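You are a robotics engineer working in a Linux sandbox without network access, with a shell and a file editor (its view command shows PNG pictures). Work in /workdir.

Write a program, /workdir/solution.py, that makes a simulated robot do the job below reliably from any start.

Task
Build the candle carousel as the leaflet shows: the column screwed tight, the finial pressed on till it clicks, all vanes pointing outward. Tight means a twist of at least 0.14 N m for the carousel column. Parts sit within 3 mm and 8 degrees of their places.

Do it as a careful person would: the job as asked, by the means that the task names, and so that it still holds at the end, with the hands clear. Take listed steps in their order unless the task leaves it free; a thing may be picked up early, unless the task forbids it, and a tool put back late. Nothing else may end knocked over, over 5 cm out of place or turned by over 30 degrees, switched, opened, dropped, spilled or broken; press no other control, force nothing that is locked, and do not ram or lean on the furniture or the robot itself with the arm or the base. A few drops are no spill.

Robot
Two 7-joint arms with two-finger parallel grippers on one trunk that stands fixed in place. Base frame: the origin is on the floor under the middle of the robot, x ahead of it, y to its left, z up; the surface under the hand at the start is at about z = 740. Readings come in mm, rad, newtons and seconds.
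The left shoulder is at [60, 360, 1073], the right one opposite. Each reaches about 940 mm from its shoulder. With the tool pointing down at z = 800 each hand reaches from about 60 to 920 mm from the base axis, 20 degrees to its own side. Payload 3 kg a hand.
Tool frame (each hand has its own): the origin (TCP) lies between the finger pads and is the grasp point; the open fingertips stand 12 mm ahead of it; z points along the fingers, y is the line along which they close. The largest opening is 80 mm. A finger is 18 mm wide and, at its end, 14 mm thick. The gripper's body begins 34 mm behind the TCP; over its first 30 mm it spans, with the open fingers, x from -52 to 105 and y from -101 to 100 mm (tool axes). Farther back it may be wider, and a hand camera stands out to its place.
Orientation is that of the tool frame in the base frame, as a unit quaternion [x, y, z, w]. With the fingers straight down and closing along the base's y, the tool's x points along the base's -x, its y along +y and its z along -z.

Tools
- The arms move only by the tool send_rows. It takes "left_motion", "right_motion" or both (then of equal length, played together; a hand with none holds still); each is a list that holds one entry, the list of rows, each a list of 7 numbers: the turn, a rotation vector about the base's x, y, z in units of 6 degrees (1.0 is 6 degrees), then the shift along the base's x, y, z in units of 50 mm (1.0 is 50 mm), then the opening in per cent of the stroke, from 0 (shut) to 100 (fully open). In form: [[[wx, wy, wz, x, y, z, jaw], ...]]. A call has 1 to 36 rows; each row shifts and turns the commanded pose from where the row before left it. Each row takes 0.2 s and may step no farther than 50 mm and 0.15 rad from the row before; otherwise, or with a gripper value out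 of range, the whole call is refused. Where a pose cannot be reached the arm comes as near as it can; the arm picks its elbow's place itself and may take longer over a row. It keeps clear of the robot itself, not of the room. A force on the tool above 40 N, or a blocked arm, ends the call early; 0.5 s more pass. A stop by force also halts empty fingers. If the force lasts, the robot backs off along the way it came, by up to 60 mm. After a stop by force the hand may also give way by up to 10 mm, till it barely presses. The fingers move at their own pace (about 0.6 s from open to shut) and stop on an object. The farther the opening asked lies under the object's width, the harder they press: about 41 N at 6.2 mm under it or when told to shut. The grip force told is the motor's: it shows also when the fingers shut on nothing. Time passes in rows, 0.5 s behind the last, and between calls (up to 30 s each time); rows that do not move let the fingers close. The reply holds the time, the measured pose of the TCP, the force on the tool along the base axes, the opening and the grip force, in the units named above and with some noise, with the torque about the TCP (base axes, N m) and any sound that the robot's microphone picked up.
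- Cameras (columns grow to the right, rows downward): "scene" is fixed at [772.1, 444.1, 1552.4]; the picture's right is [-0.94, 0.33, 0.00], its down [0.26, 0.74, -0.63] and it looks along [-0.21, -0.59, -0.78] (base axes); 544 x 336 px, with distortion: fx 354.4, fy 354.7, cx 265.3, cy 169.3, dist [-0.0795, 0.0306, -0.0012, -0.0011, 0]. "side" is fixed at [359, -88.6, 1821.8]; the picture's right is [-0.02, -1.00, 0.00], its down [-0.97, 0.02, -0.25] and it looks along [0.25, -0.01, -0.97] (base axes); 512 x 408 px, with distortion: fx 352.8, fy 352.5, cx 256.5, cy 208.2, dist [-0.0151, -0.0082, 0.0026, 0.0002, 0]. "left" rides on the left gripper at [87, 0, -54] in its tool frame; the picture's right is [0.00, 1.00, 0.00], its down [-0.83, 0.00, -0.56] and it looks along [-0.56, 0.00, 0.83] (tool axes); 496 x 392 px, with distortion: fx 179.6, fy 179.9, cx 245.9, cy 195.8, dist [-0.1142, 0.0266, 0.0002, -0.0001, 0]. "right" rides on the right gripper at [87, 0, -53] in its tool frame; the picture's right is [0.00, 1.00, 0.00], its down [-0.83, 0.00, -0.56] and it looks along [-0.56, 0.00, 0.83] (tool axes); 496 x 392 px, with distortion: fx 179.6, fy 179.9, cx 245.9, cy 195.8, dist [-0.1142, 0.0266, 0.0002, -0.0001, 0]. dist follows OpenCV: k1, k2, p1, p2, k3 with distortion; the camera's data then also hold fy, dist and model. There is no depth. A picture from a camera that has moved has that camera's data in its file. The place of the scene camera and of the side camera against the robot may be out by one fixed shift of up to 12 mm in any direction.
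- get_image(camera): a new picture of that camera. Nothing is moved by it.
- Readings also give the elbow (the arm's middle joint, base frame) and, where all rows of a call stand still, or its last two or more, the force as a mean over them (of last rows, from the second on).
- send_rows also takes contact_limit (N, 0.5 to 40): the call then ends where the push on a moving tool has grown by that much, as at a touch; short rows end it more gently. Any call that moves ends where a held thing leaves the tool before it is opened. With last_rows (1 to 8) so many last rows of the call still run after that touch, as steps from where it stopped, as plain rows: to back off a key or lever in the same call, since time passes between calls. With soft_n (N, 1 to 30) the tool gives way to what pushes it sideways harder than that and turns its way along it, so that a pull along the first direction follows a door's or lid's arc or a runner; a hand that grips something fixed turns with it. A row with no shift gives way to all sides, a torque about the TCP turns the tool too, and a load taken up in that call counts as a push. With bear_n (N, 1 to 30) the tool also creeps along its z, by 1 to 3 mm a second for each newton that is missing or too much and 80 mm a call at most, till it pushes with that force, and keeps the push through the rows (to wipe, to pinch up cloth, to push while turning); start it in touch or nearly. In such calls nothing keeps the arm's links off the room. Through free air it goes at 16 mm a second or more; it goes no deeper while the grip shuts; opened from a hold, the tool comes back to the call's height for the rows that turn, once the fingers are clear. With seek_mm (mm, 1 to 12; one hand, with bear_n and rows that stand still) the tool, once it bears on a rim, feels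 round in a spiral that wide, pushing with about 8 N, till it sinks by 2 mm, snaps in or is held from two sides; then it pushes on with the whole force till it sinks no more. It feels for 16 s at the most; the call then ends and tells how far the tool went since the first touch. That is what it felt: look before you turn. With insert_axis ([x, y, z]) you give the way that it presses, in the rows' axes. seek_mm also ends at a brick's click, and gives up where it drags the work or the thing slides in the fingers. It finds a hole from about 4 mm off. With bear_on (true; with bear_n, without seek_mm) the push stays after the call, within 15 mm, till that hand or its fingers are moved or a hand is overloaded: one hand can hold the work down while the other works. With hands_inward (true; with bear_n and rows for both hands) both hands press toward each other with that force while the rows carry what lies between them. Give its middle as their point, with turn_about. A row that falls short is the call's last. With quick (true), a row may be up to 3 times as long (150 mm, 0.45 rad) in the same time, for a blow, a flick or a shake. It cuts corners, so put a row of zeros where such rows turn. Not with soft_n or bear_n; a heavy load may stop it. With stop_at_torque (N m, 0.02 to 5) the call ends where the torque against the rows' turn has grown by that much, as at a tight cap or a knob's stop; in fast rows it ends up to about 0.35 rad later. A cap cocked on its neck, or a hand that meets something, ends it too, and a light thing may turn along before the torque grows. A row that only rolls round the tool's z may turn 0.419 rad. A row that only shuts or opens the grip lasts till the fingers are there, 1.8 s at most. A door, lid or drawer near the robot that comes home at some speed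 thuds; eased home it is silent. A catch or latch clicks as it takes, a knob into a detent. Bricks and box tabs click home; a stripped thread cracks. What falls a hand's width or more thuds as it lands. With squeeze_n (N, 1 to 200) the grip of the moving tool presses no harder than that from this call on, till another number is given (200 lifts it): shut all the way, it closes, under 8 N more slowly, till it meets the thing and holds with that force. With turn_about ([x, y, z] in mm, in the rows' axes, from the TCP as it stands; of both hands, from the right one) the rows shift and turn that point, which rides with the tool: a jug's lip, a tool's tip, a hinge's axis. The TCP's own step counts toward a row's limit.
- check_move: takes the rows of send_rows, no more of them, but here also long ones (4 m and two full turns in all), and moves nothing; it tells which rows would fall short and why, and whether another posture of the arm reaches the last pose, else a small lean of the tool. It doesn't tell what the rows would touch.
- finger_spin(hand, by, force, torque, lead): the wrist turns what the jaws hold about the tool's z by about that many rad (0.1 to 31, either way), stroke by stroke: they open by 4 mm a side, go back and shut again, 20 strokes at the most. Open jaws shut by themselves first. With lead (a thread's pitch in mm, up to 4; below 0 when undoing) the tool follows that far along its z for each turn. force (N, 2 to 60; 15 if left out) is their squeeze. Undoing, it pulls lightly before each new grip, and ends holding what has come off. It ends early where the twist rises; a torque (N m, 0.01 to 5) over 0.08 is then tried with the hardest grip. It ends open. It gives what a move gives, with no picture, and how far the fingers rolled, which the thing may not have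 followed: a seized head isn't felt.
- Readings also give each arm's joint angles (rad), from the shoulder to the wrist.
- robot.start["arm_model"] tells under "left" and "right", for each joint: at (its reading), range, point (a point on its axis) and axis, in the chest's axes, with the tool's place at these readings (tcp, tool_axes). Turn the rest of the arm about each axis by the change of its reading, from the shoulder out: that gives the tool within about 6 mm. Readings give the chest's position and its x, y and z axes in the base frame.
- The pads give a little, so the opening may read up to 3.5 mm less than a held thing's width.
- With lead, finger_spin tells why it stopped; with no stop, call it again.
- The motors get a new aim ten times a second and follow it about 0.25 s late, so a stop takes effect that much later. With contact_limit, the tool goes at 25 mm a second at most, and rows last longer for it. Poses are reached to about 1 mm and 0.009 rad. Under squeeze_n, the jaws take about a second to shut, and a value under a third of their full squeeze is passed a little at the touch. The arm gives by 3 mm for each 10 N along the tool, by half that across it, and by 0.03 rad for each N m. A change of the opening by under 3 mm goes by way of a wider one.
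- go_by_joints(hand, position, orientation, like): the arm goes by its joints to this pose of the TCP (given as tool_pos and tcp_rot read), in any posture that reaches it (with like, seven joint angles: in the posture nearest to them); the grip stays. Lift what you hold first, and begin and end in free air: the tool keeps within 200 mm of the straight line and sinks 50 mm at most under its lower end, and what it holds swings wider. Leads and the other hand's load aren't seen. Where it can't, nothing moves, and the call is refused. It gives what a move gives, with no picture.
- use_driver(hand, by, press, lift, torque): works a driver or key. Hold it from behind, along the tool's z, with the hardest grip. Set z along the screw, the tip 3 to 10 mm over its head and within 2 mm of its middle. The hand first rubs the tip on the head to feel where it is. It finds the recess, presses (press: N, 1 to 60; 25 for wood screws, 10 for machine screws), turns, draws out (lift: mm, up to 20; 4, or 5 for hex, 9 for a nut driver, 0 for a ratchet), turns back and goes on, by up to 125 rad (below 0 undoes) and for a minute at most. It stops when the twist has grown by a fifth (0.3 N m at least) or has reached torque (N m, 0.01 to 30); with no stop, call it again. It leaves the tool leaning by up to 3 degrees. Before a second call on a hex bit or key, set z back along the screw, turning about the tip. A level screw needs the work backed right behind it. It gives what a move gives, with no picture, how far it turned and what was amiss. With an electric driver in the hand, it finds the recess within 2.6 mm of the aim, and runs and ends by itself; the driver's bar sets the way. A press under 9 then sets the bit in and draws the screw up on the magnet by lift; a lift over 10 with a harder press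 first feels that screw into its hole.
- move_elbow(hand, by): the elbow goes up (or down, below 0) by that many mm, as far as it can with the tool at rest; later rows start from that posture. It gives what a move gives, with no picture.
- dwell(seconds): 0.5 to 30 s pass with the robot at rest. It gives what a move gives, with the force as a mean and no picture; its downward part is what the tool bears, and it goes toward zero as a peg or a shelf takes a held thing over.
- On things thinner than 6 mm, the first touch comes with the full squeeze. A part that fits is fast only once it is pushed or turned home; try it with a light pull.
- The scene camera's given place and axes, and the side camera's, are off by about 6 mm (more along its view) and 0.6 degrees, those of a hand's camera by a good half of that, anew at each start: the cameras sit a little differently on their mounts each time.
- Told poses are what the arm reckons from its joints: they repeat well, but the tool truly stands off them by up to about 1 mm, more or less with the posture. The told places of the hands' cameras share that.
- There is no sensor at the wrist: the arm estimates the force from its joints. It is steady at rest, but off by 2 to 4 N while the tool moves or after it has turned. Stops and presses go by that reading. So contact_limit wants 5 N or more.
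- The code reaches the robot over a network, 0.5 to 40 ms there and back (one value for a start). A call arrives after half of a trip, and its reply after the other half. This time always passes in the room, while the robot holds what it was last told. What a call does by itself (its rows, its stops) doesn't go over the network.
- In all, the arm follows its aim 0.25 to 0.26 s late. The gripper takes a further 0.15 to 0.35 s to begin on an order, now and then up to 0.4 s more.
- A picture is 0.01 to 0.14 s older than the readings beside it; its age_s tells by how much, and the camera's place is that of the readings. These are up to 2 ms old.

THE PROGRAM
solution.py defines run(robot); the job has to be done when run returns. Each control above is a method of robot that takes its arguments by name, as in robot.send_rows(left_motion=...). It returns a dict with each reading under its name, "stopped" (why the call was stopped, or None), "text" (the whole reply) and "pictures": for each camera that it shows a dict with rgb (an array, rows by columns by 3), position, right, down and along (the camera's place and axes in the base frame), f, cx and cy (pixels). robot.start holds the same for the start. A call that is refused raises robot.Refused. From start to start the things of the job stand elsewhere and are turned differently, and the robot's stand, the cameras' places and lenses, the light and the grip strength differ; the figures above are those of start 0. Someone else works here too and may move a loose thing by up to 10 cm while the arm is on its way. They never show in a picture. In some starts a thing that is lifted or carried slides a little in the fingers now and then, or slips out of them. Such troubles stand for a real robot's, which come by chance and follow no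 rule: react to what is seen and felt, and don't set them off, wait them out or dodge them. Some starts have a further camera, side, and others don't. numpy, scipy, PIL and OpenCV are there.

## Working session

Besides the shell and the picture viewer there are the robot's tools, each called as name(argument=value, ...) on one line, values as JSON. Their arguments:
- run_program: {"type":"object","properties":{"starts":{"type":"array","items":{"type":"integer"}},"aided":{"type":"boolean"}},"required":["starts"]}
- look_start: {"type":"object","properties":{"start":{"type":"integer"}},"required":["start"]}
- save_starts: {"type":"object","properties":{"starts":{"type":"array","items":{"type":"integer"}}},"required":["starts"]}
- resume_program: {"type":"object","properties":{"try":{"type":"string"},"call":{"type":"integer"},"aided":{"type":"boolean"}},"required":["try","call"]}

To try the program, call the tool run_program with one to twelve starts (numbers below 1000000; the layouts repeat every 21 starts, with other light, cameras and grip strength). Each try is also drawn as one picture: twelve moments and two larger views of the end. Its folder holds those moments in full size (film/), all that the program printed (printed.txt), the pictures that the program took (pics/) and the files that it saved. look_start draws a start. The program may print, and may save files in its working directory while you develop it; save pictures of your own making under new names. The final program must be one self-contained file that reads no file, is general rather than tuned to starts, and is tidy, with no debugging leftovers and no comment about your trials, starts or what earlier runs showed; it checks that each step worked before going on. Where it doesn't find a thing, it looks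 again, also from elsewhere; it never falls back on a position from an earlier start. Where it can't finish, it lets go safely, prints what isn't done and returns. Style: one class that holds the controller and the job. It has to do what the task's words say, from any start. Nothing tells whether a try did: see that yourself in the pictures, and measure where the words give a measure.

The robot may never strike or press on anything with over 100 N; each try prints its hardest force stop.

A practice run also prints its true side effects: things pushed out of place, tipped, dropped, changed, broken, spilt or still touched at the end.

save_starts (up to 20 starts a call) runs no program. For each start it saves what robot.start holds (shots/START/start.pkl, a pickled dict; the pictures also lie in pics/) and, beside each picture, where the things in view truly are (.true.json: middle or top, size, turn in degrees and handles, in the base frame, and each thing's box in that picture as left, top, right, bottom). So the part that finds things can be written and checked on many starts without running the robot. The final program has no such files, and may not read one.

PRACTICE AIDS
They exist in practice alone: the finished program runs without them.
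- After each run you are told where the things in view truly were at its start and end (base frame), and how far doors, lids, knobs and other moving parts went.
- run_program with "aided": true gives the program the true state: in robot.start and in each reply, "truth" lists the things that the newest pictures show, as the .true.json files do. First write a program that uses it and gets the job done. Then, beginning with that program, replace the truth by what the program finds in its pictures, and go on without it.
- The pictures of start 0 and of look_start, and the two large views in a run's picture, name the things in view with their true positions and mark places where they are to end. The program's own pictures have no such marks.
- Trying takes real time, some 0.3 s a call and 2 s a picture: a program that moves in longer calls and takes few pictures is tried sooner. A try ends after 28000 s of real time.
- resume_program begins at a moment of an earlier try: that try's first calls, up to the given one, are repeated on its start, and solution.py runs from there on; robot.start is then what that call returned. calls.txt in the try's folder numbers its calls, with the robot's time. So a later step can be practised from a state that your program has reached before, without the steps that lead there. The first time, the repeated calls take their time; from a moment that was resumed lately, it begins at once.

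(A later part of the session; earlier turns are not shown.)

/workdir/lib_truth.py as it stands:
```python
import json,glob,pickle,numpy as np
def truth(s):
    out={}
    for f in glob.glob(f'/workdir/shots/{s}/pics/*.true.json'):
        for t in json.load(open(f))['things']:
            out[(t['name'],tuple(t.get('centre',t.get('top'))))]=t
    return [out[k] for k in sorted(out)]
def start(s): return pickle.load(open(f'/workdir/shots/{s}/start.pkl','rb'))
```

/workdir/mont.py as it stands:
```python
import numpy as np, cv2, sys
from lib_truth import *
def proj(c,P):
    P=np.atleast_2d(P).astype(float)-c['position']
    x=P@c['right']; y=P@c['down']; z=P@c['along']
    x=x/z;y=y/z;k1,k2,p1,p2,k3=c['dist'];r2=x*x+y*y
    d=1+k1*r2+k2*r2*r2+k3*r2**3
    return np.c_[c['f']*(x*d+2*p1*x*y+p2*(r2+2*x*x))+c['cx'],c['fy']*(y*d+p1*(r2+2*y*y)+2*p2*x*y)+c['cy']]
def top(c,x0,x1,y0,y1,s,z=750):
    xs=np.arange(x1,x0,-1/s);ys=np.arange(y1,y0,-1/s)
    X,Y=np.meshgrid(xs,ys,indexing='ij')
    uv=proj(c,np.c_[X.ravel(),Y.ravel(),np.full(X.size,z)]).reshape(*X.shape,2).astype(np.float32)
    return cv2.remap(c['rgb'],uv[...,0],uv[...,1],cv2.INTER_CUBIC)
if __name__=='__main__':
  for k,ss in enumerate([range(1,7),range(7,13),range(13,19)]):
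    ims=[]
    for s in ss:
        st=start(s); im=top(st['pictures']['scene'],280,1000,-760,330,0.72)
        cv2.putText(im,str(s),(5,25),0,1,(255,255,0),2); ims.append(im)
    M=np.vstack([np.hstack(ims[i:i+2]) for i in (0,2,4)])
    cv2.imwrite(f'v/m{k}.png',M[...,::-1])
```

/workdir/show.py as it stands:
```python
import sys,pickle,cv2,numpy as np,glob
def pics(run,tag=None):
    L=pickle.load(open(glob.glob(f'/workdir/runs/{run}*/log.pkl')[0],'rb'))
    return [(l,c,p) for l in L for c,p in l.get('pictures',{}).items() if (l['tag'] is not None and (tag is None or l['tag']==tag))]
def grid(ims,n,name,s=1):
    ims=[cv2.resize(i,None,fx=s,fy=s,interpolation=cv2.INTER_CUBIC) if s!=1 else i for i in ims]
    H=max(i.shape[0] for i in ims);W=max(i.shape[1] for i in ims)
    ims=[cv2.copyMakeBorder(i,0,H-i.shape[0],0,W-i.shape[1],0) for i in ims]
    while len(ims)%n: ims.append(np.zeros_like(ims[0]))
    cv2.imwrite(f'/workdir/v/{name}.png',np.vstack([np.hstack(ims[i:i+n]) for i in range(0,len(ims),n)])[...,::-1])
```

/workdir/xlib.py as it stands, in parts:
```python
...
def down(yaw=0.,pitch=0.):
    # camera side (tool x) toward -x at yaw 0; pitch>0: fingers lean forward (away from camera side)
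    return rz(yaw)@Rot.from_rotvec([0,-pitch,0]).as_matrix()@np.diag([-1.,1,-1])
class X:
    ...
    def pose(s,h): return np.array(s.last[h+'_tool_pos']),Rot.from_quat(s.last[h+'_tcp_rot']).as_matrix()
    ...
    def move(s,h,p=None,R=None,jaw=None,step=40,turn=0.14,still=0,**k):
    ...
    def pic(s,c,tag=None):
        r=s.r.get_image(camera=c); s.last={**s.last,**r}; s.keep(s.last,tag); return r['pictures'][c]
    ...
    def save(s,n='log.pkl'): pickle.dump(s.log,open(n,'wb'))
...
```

View /workdir/v/b.png

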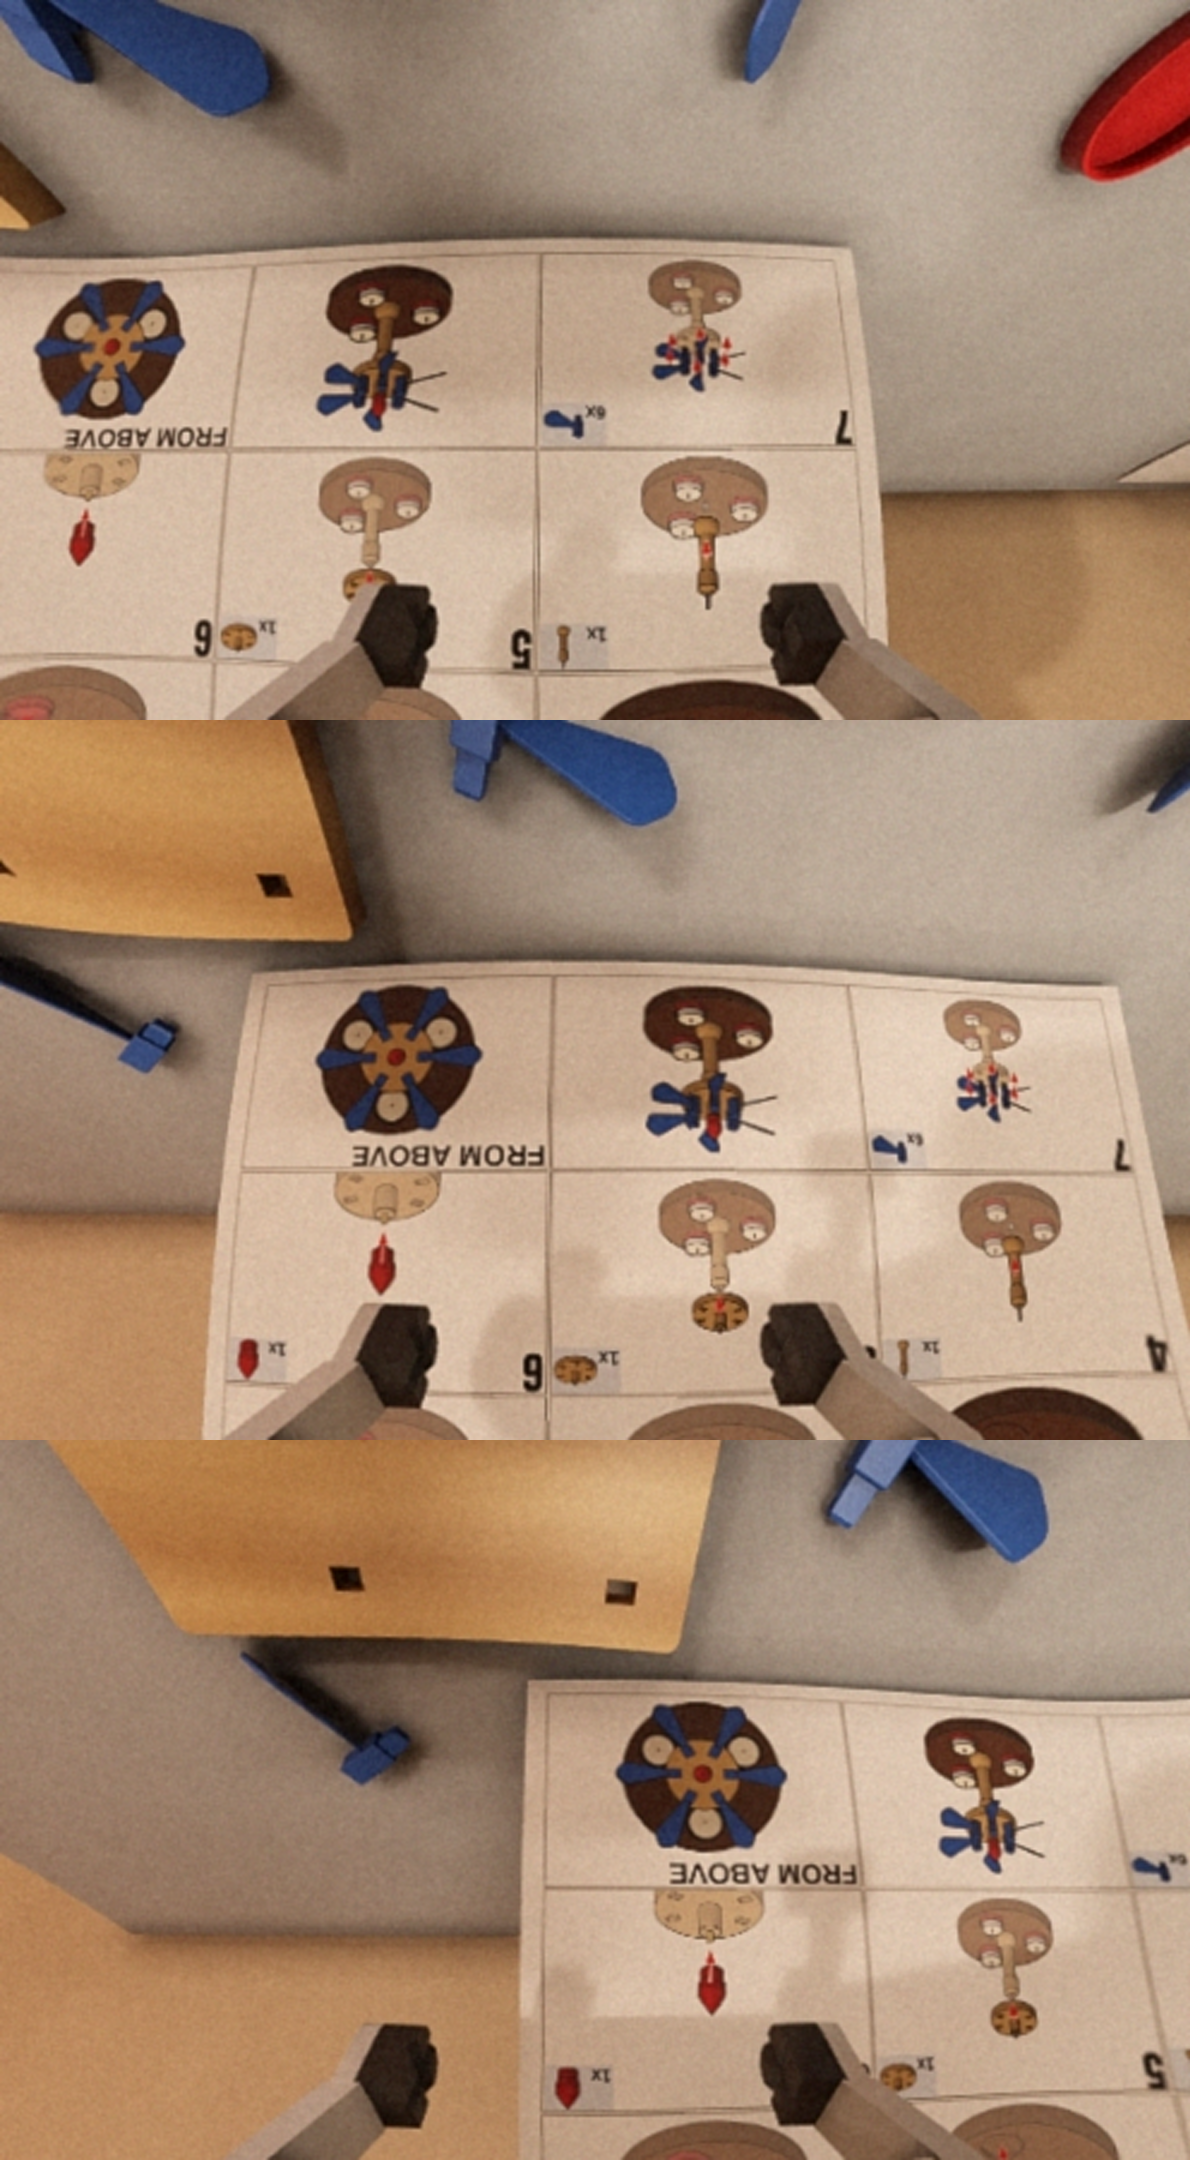

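View /workdir/v/c.png

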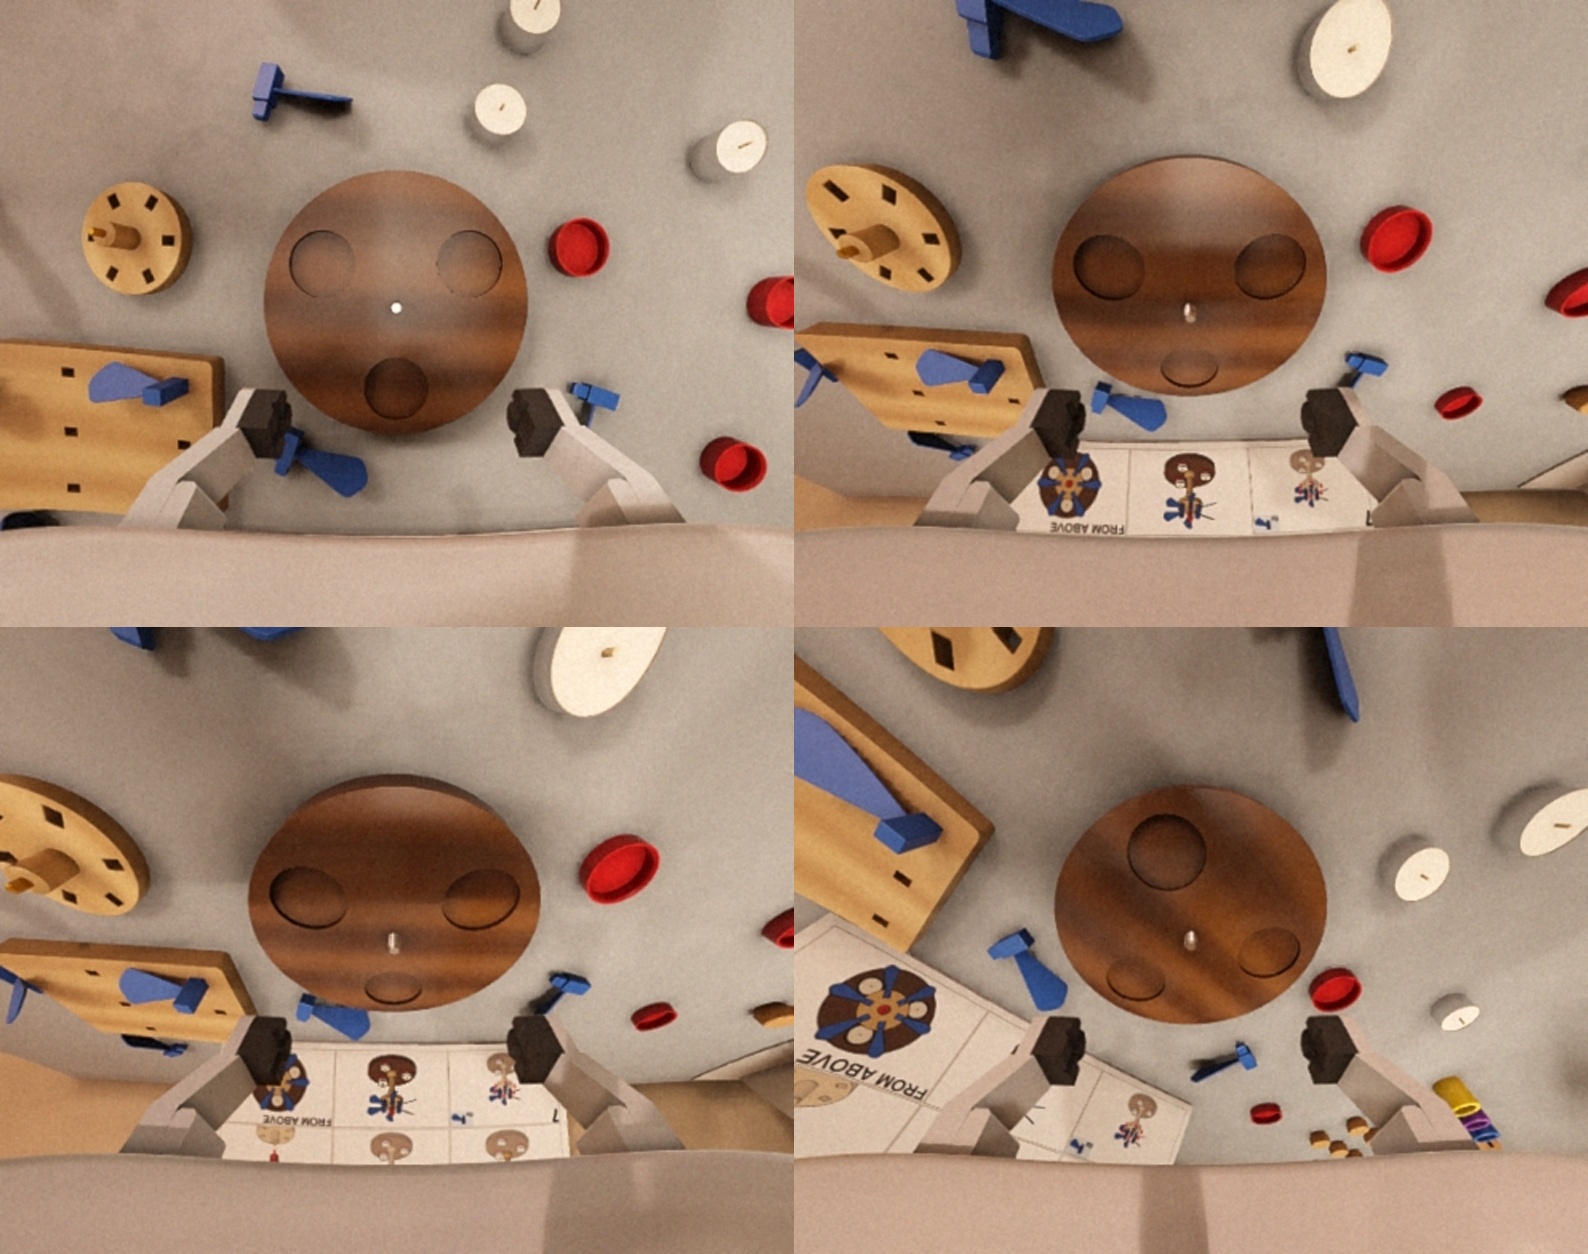

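```bash
cd /workdir; cat > e2.py <<'E'
def run(robot):
    x=X(robot); D=np.radians
    h='right'
    # left camera looks along -y, camera on top
    zt=np.array([0,-1.,0]); xt=np.array([0,0,1.]); RL=np.c_[xt,np.cross(zt,xt),zt]
    RL=Rot.from_rotvec([D(-15),0,0]).as_matrix()@RL
    obj=np.array([520,-100,1000.])
    def lcam(c): return np.array(c)-RL@np.array([87,0,-53.])
    x.move('left',[450,300,1000])
    x.move('left',lcam(obj+[0,250,-20]),RL)
    def show(tag,dz,d,yaws):
        x.move(h,np.r_[x.pose(h)[0][:2],1000]); x.move(h,obj,down(yaws[0]))
        x.move('left',lcam(obj+[0,d,dz]),RL)
        for y in yaws:
            x.move(h,obj,down(y)); x.pic('left',tag)
        x.pic('right',tag+'_own')
        print(tag,x.last['right_opening'],x.last['right_ft_force'],[t for t in x.last['truth'] if t['centre'][2]>850])
        x.move('left',lcam(obj+[0,250,-20]),RL)
    def cycle(tag,p,yaw,op,dz,d,yaws):
        p=np.array(p,float)
        x.move(h,np.r_[p[:2],1000],down(yaw),jaw=op)
        x.move(h,p+[0,0,70]); x.pic('right',tag+'_pre')
        x.move(h,p,step=15); x.pic('right',tag+'_at')
        x.move(h,p,jaw=0,still=5,squeeze_n=20)
        x.move(h,p+[0,0,30],step=8)
        show(tag,dz,d,yaws)
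        x.move(h,np.r_[p[:2],1000],down(yaw)); x.move(h,p+[0,0,25]); x.move(h,p+[0,0,0.5],step=5,contact_limit=8)
        x.move(h,jaw=op,still=4); x.move(h,np.r_[p[:2],1000])
    Y=[D(a) for a in (90,60,30,0)]
    cycle('hub',[535,-353,778],0,40,-25,110,Y[:2])
    cycle('finial',[614,-530,770],D(0),45,-20,80,Y[:2])
    cycle('column',[489,-501,856],D(0),50,-50,130,Y[:2])
    a=D(-94); post=np.array([644,-344,0])-31*np.array([np.cos(a),np.sin(a),0])
    cycle('vane',post+[0,0,787],a,35,-25,100,[D(a) for a in (-120,-90,-60,-30,0,30,60,90)])
    cycle('holder',[543,-10,755],0,60,-20,85,Y[:1])
    cycle('light',[447,-75,758],D(0),60,-20,85,Y[:1])
    x.save()
E
cat xlib.py e2.py > solution.py
```

```text
(no output)
```

run_program(starts=[0], aided=true)

```text
start 0: the program ran to its end; ended at 187 s after 137 calls; force stops 2, the hardest at 52 N; side effects: none; picture: runs/005_start0/film.png
truly, at the start (base frame, mm): carousel base middle [587.0, -150.0, 758.0], turned -90.0 degrees; tealight holder middle [584.0, 177.0, 746.0], turned -104.0 degrees; tall tealight middle [466.0, 112.0, 749.0], turned -79.0 degrees; tealight holder middle [728.0, 150.0, 746.0], turned -91.0 degrees; tall tealight middle [447.0, -75.0, 749.0], turned -30.0 degrees; tealight holder middle [543.0, -10.0, 746.0], turned -67.0 degrees; tall tealight middle [371.0, -49.0, 749.0], turned -135.0 degrees; vane hub middle [535.0, -353.0, 762.0], turned -155.0 degrees; blue vane middle [644.0, -344.0, 765.0], turned -94.0 degrees; blue vane middle [716.0, -209.0, 751.0], turned 69.0 degrees; blue vane middle [688.0, 0.0, 751.0], turned -19.0 degrees; blue vane middle [658.0, -487.0, 769.0], turned 98.0 degrees; blue vane middle [435.0, -218.0, 751.0], turned 75.0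 degrees; blue vane middle [793.0, -457.0, 751.0], turned -150.0 degrees; carousel column middle [489.0, -501.0, 811.0], turned -19.0 degrees; red finial middle [614.0, -530.0, 758.0], turned 167.0 degrees
truly, at the end (base frame, mm): carousel base middle [587.0, -150.0, 758.0], turned -90.0 degrees; tealight holder middle [584.0, 177.0, 746.0], turned -104.0 degrees; tall tealight middle [466.0, 112.0, 749.0], turned -79.0 degrees; tealight holder middle [728.0, 150.0, 746.0], turned -91.0 degrees; tall tealight middle [485.0, 2.0, 749.0], turned -43.0 degrees; tealight holder middle [544.0, -9.0, 746.0], turned 39.0 degrees; tall tealight middle [371.0, -49.0, 749.0], turned -135.0 degrees; vane hub middle [534.0, -353.0, 762.0], turned -154.0 degrees; blue vane middle [611.0, -361.0, 764.0], turned -149.0 degrees; blue vane middle [716.0, -209.0, 751.0], turned 69.0 degrees; blue vane middle [688.0, 0.0, 751.0], turned -19.0 degrees; blue vane middle [658.0, -487.0, 769.0], turned 98.0 degrees; blue vane middle [435.0, -218.0, 751.0], turned 75.0 degrees; blue vane middle [793.0, -457.0, 751.0], turned -150.0 degrees; carousel column middle [490.0, -501.0, 811.0], turned -19.0 degrees; red finial middle [615.0, -530.0, 758.0], turned 165.0 degrees
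hub 17.2 [-3.5, 1.0, -1.3] [{'name': 'vane hub', 'centre': [520.0, -101.0, 984.0], 'size': [83.0, 83.0, 44.0], 'yaw': -94.0, 'tilt': 0, 'foot_top_z': [961.0, 1006.0]}]
finial 19.4 [-2.9, 0.4, -3.2] [{'name': 'red finial', 'centre': [521.0, -99.0, 990.0], 'size': [21.0, 21.0, 37.0], 'yaw': -134.0, 'tilt': 2, 'foot_top_z': [971.0, 1009.0]}]
column 26.4 [-2.3, 2.0, -2.9] [{'name': 'carousel column', 'centre': [520.0, -100.0, 955.0], 'size': [38.0, 38.0, 141.0], 'yaw': 42.0, 'tilt': 0, 'foot_top_z': [885.0, 1026.0]}]
vane 11.4 [-5.2, -0.7, -1.3] [{'name': 'blue vane', 'centre': [520.0, -69.0, 975.0], 'size': [75.0, 27.0, 40.0], 'yaw': 90.0, 'tilt': 5, 'foot_top_z': [952.0, 999.0]}]
off [-6.5  9.1 -0.9] 0.127 [-1.02  1.7   1.94  1.92 -1.57  1.96 -3.64]
off [ -5.    5.8 160.5] 0.009 [-1.06  1.68  1.86  1.94 -1.57  1.89 -3.64]
off [-5.6  3.6 87.2] 0.011 [-1.13  1.67  1.64  1.98 -1.63  1.68 -3.65]
off [ -0.2  -1.7 -11.9] 0.008 [-1.06  1.61  1.86  1.91 -1.52  1.86 -3.65]
off [ 103.  -304.7  -11.9] 1.802 [-1.06  1.61  1.86  1.91 -1.52  1.86 -3.64]
off [ 7.3 -9.4  3.2] 0.086 [-0.59  1.45  1.41  1.95 -1.49  1.32 -3.1 ]
STOP stopped in row 4 (right hand): the force on the tool passed its limit at 45 N (the readings are from after the stop) (hand on the other arm); the commanded pose is now the measured one
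off [ 5.2  0.7 54.8] 0.09 [-0.6   1.46  1.36  1.97 -1.52  1.18 -3.09]
off [ 0.9 -2.2  0.7] 0.023 [-0.55  1.44  1.23  1.94 -1.55  1.08 -3.08]
STOP stopped in row 3 (left hand): the force on the tool passed its limit at 52 N (the readings are from after the stop) (hand on the other arm); the commanded pose is now the measured one
off [  -1.5   -7.8 -164.8] 0.148 [-0.53  1.31  1.36  1.94 -1.36  1.29 -3.07]
off [-1.7 -2.6 -3.7] 0.024 [-0.92  0.85  1.63  2.16 -0.93  1.25 -0.42]
holder 43.4 [1.4, 0.6, -2.1] [{'name': 'tealight holder', 'centre': [521.0, -100.0, 991.0], 'size': [44.0, 44.0, 13.0], 'yaw': 128.0, 'tilt': 8, 'foot_top_z': [980.0, 1002.0]}]
off [1.4 0.7 1.9] 0.002 [-0.18  0.96  0.83  1.92 -1.03  0.78  1.24]
light 0.0 [-3.6, 1.2, -3.0] []
```

```bash
cd /workdir; python3 -c "
from show import *
import pickle
L=pickle.load(open('runs/005_start0/log.pkl','rb'))
prev=None
for i,l in enumerate(L):
    t=[t['centre'] for t in l.get('truth',[]) if t['name']=='tall tealight' and 420<t['centre'][0]<500 and t['centre'][1]<60]
    if t and t!=prev: print(i,l['clock'],t,l['right_tool_pos'],l['left_tool_pos']); prev=t
P=[x for t in ('hub','finial','column','holder') for x in pics('005',t)[:1]]
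grid([p['rgb'][20:330,90:400] for l,c,p in P],2,'a',2.5)
P=pics('005','vane'); grid([p['rgb'][60:280,90:400] for l,c,p in P],3,'b',1.7)
"
```

```text
0 2.1 [[447.0, -75.0, 749.0]] [483.7, -403.7, 999.0] [449.2, 300.6, 999.5]
121 163.0 [[485.0, 2.0, 749.0]] [447.2, -75.0, 757.6] [520.3, 76.5, 909.5]
```

View /workdir/v/a.png

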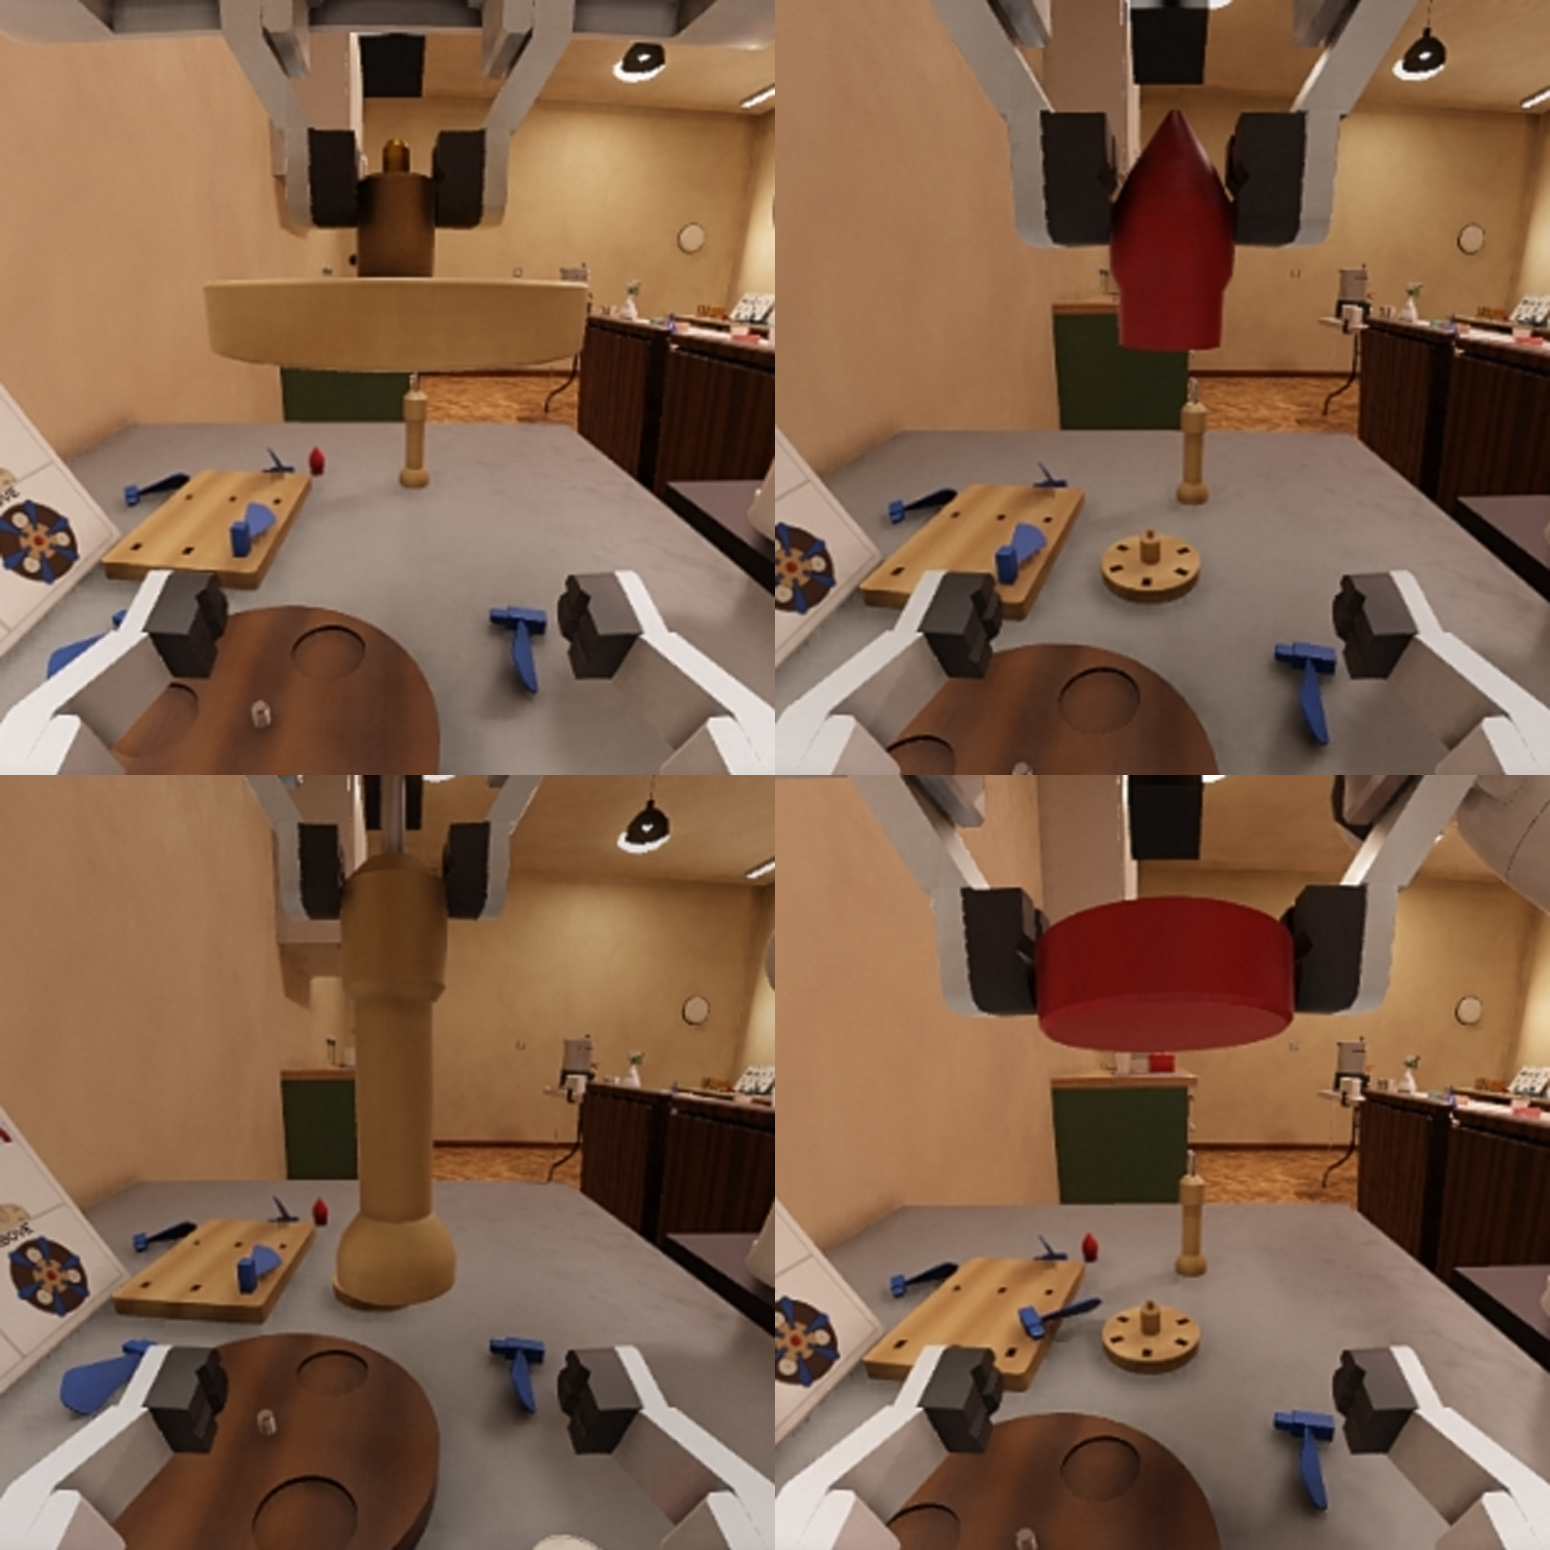

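View /workdir/v/b.png

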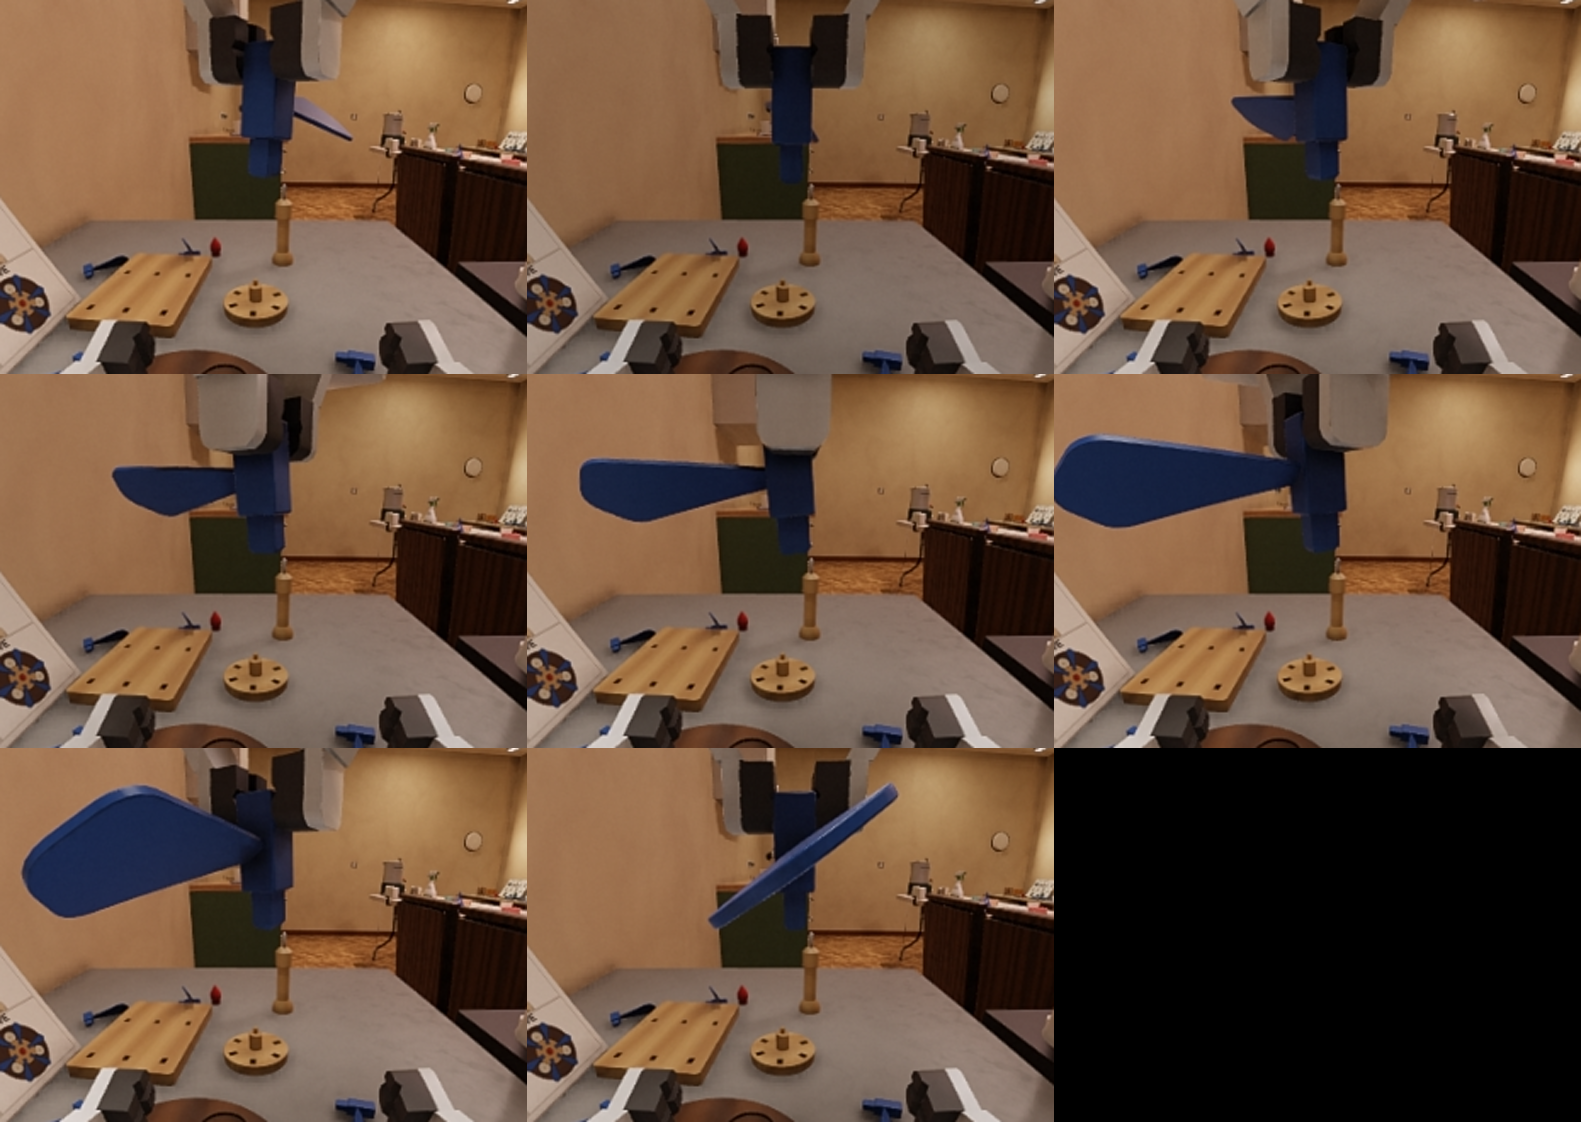

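```bash
cd /workdir
python3 -c "
from show import *
from lib_truth import *
from scipy.spatial.transform import Rotation as Rot
np.set_printoptions(precision=2,suppress=True,linewidth=150)
def rel(l,c,p):
    R=Rot.from_quat(l[c+'_tcp_rot']).as_matrix(); C=np.c_[p['right'],p['down'],p['along']]
    return np.r_[R.T@(p['position']-l[c+'_tool_pos']), np.degrees(Rot.from_matrix(R.T@C).as_euler('ZYX'))]
for c in('right','left'):
    A=np.array([rel(l,cc,p) for l,cc,p in pics('005') if cc==c]); print(c,A.mean(0),A.std(0))
for s in range(8):
    st=start(s); print(s,rel(st,'right',st['pictures']['right']),rel(st,'left',st['pictures']['left']),st['pictures']['left']['dist'],st['pictures']['left']['cx'])
ims=[start(s)['pictures']['right']['rgb'][225:305,135:365] for s in range(6)]
P=pics('005','light'); ims+=[P[0][2]['rgb'][55:135,135:365]]
P=pics('005','light_own'); ims+=[P[0][2]['rgb'][225:305,135:365]]
grid(ims,2,'a',3.4)
"
```

```text
right [ 86.19  -0.09 -53.47  89.97  -0.02 -34.25] [0.48 0.61 0.15 0.04 0.06 0.04]
left [ 86.86   0.64 -53.68  90.07   0.   -34.16] [0.09 0.14 0.18 0.03 0.06 0.04]
0 [ 86.01  -0.2  -53.43  89.95  -0.01 -34.3 ] [ 87.1    0.1  -53.7   89.97  -0.01 -34.25] [-0.11  0.03  0.   -0.    0.  ] 245.9
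1 [ 87.2    0.37 -53.4   89.93   0.02 -34.34] [ 86.1    0.   -53.5   89.93   0.01 -34.27] [-0.11  0.03  0.   -0.    0.  ] 245.9
2 [ 86.51   0.93 -53.73  89.84  -0.08 -34.26] [ 86.6   -0.4  -53.6   89.91  -0.07 -34.24] [-0.11  0.03  0.   -0.    0.  ] 245.9
3 [ 85.9    0.2  -53.2   90.09   0.04 -34.18] [ 87.    -0.2  -53.5   90.1    0.   -34.27] [-0.11  0.03  0.   -0.    0.  ] 245.9
4 [ 85.8    0.81 -53.6   90.09  -0.06 -34.15] [ 87.    -0.2  -53.8   90.05  -0.01 -34.18] [-0.11  0.03  0.   -0.    0.  ] 245.9
5 [ 86.1    0.1  -53.2   89.94   0.04 -34.27] [ 86.8   -0.03 -53.8   89.99   0.02 -34.22] [-0.11  0.03  0.   -0.    0.  ] 245.9
6 [ 87.1    0.5  -53.5   90.     0.02 -34.22] [ 86.1   -0.37 -53.8   90.     0.07 -34.25] [-0.11  0.03  0.   -0.    0.  ] 245.9
7 [ 85.71   0.26 -53.63  90.02   0.09 -34.29] [ 86.9   -0.1  -53.9   90.04   0.09 -34.24] [-0.11  0.03  0.   -0.    0.  ] 245.9
```

View /workdir/v/a.png

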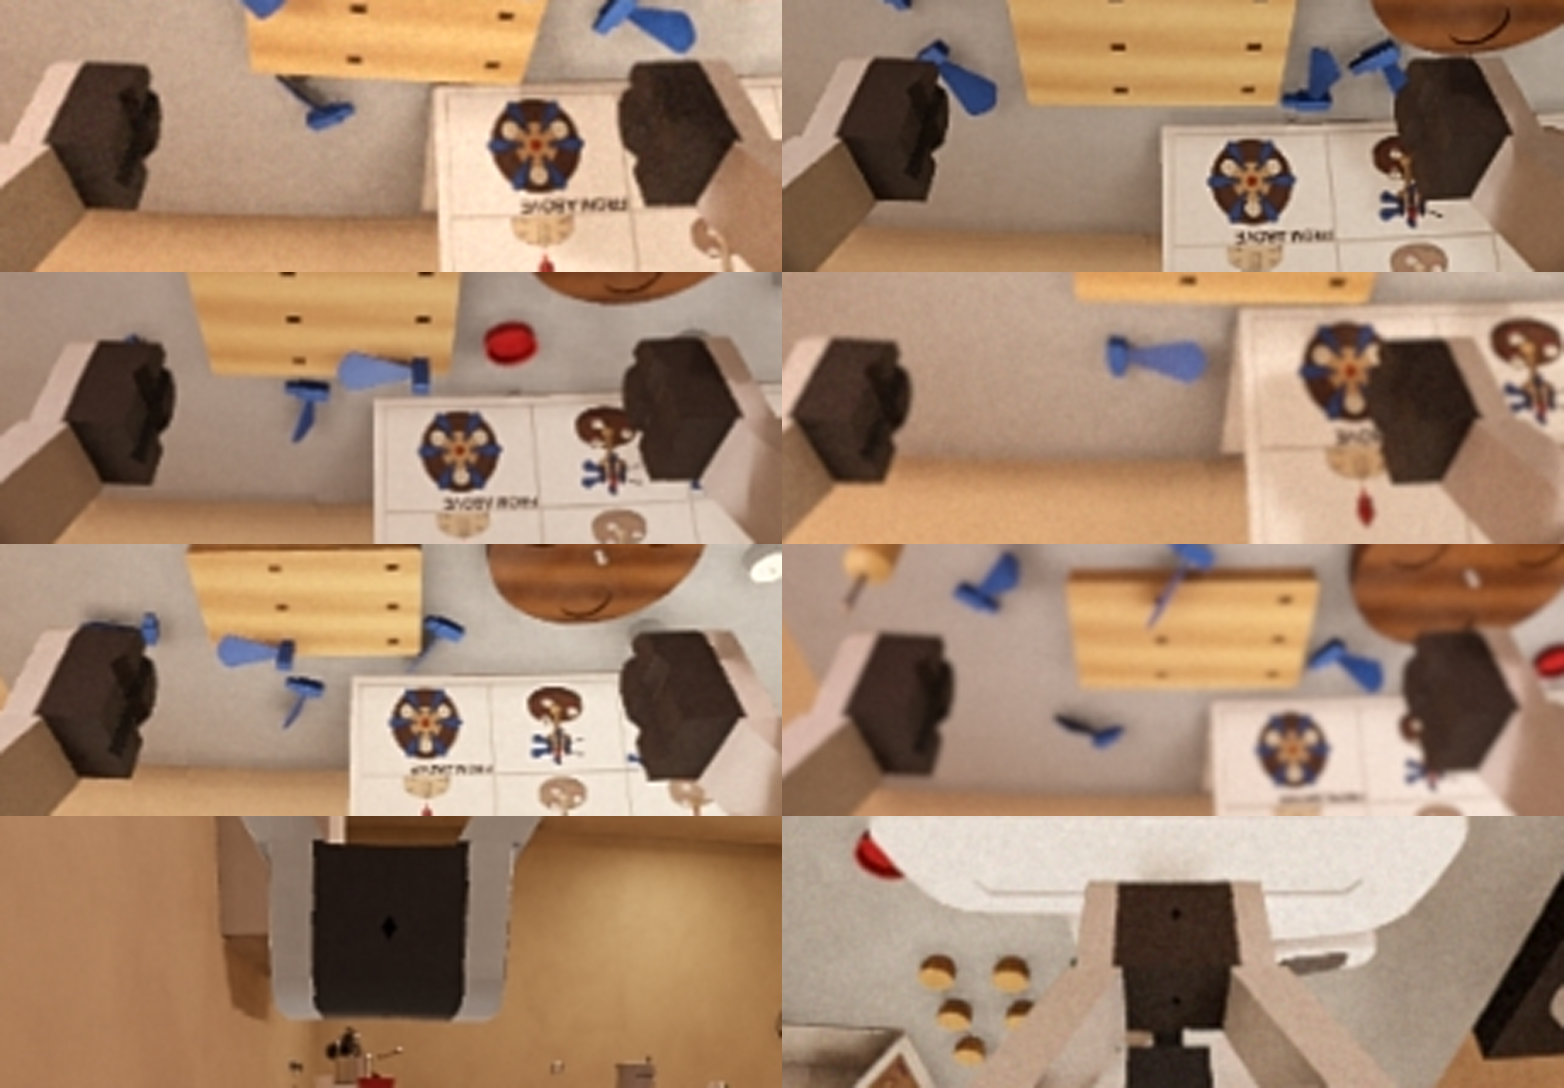

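```bash
cd /workdir; python3 -c "
from show import *
from lib_truth import *
from scipy.spatial.transform import Rotation as Rot
np.set_printoptions(precision=2,suppress=True,linewidth=170)
def fk(m,q):
    R=np.eye(3); t=np.zeros(3)
    for p,a,d in zip(m['point'],m['axis'],np.array(q)-m['at']):
        r=Rot.from_rotvec(np.array(a)/np.linalg.norm(a)*d).as_matrix(); t=t+R@(np.array(p)-r@p); R=R@r
    return R@m['tcp']+t, R@np.array(m['tool_axes']).T
m=start(0)['arm_model']
for l,c,p in pics('004')[5:]+pics('005'):
    if c!='right': continue
    R=Rot.from_quat(l[c+'_tcp_rot']).as_matrix()
    t,Rf=fk(m[c],l[c+'_joint angles'])
    print(l['tag'][:10].ljust(10),np.array(l[c+'_tool_pos']),'%4d'%np.degrees(np.arctan2(-R[1,0],-R[0,0])),'tool',R.T@(p['position']-l[c+'_tool_pos']),'fk',t+[0,0,1073]-l[c+'_tool_pos'],np.degrees(Rot.from_matrix(Rf@R.T).as_rotvec()))
"
```

```text
leaf       [ 794.5 -330.3  914.9]    0 tool [ 85.92   0.12 -52.94] fk [0.4  0.22 0.34] [-0.05 -0.15  0.03]
base       [ 620.8 -149.9  871.6]    0 tool [ 86.07   0.   -54.09] fk [ 0.08  0.28 -0.91] [-0.03 -0.02  0.06]
base       [ 562.3 -150.2  872.1]    0 tool [ 85.98  -0.21 -53.29] fk [-0.34 -0.12 -0.22] [-0.08 -0.08  0.13]
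base       [ 547.9 -149.   859.7]    0 tool [ 85.64  -0.08 -53.17] fk [ 0.65 -1.08  0.29] [-0.05 -0.08 -0.08]
base       [ 569.5 -168.7  872.7]   45 tool [ 85.87  -0.74 -53.32] fk [-0.59  0.06 -0.34] [0.02 0.13 0.01]
base       [ 569.3 -131.9  872.5]  -46 tool [ 85.84   0.33 -53.73] fk [ 0.15 -0.94 -0.78] [-0.05  0.11 -0.07]
hub_pre    [ 534.5 -352.3  847.8]    0 tool [ 85.51  -0.3  -53.23] fk [ 0.08 -0.48 -0.01] [-0.03  0.03 -0.  ]
hub_at     [ 535.3 -353.3  777.5]    0 tool [ 85.81  -0.2  -53.43] fk [ 0.04 -0.74 -0.37] [-0.03  0.01 -0.15]
hub_own    [ 520.4 -100.4  999.9]   60 tool [ 86.24  -0.69 -53.48] fk [ 0.17 -0.69 -0.26] [-0.05 -0.01 -0.07]
finial_pre [ 614.3 -529.2  840.9]    0 tool [ 85.59  -0.09 -53.37] fk [-0.16 -0.21 -0.59] [0.   0.11 0.01]
finial_at  [ 614.4 -530.   769.7]    0 tool [ 85.8   -0.19 -53.1 ] fk [-0.32 -0.44 -0.21] [ 0.02 -0.01 -0.04]
finial_own [ 520.2 -100.2 1000.5]   60 tool [ 86.43  -0.48 -53.51] fk [0.22 0.06 0.26] [ 0.1   0.02 -0.1 ]
column_pre [ 488.9 -500.6  927.3]    0 tool [ 85.52  -0.09 -53.49] fk [ 0.08 -0.83 -0.1 ] [ 0.04 -0.   -0.08]
column_at  [ 489.1 -501.3  854.8]    0 tool [ 85.82   0.01 -53.39] fk [-0.07 -0.08  0.23] [ 0.04 -0.06 -0.07]
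column_own [ 520.1 -100.3 1000.6]   60 tool [ 86.3   -0.63 -53.59] fk [0.51 0.05 0.41] [ 0.04 -0.06 -0.08]
vane_pre   [ 646.7 -314.2  856.7]  -93 tool [ 86.89   0.9  -53.54] fk [-0.01 -0.41 -0.37] [-0.02  0.03  0.02]
vane_at    [ 646.4 -312.7  787.3]  -93 tool [ 86.69   0.91 -53.53] fk [ 0.25 -0.15 -0.24] [-0.01 -0.02  0.01]
vane_own   [ 519.9 -100.4  999.6]   90 tool [ 86.83  -0.87 -53.44] fk [-0.08  0.44  0.45] [ 0.18  0.1  -0.03]
holder_pre [550.3 -19.4 828.2] -105 tool [ 86.77   1.28 -53.36] fk [ 0.36 -0.29 -0.51] [0.02 0.13 0.  ]
holder_at  [548.2  -9.3 809.8] -106 tool [ 86.35   0.57 -53.75] fk [-0.15 -0.57 -0.41] [0.04 0.1  0.02]
holder_own [ 520.2 -100.1 1000.1]   89 tool [ 86.6   -0.94 -53.5 ] fk [0.14 0.14 0.  ] [ 0.02 -0.04 -0.05]
light_pre  [446.2 -74.7 828.4]    0 tool [ 85.69  -0.06 -53.57] fk [ 0.15  0.09 -0.13] [ 0.    0.05 -0.02]
light_at   [447.2 -75.  757.6]    0 tool [ 85.79  -0.26 -53.57] fk [ 0.78 -1.06 -0.1 ] [-0.11 -0.02 -0.08]
light_own  [ 520.1 -100.3  999.7]   89 tool [ 86.78  -0.57 -53.68] fk [-0.21  0.18  0.27] [-0.04 -0.08 -0.05]
```

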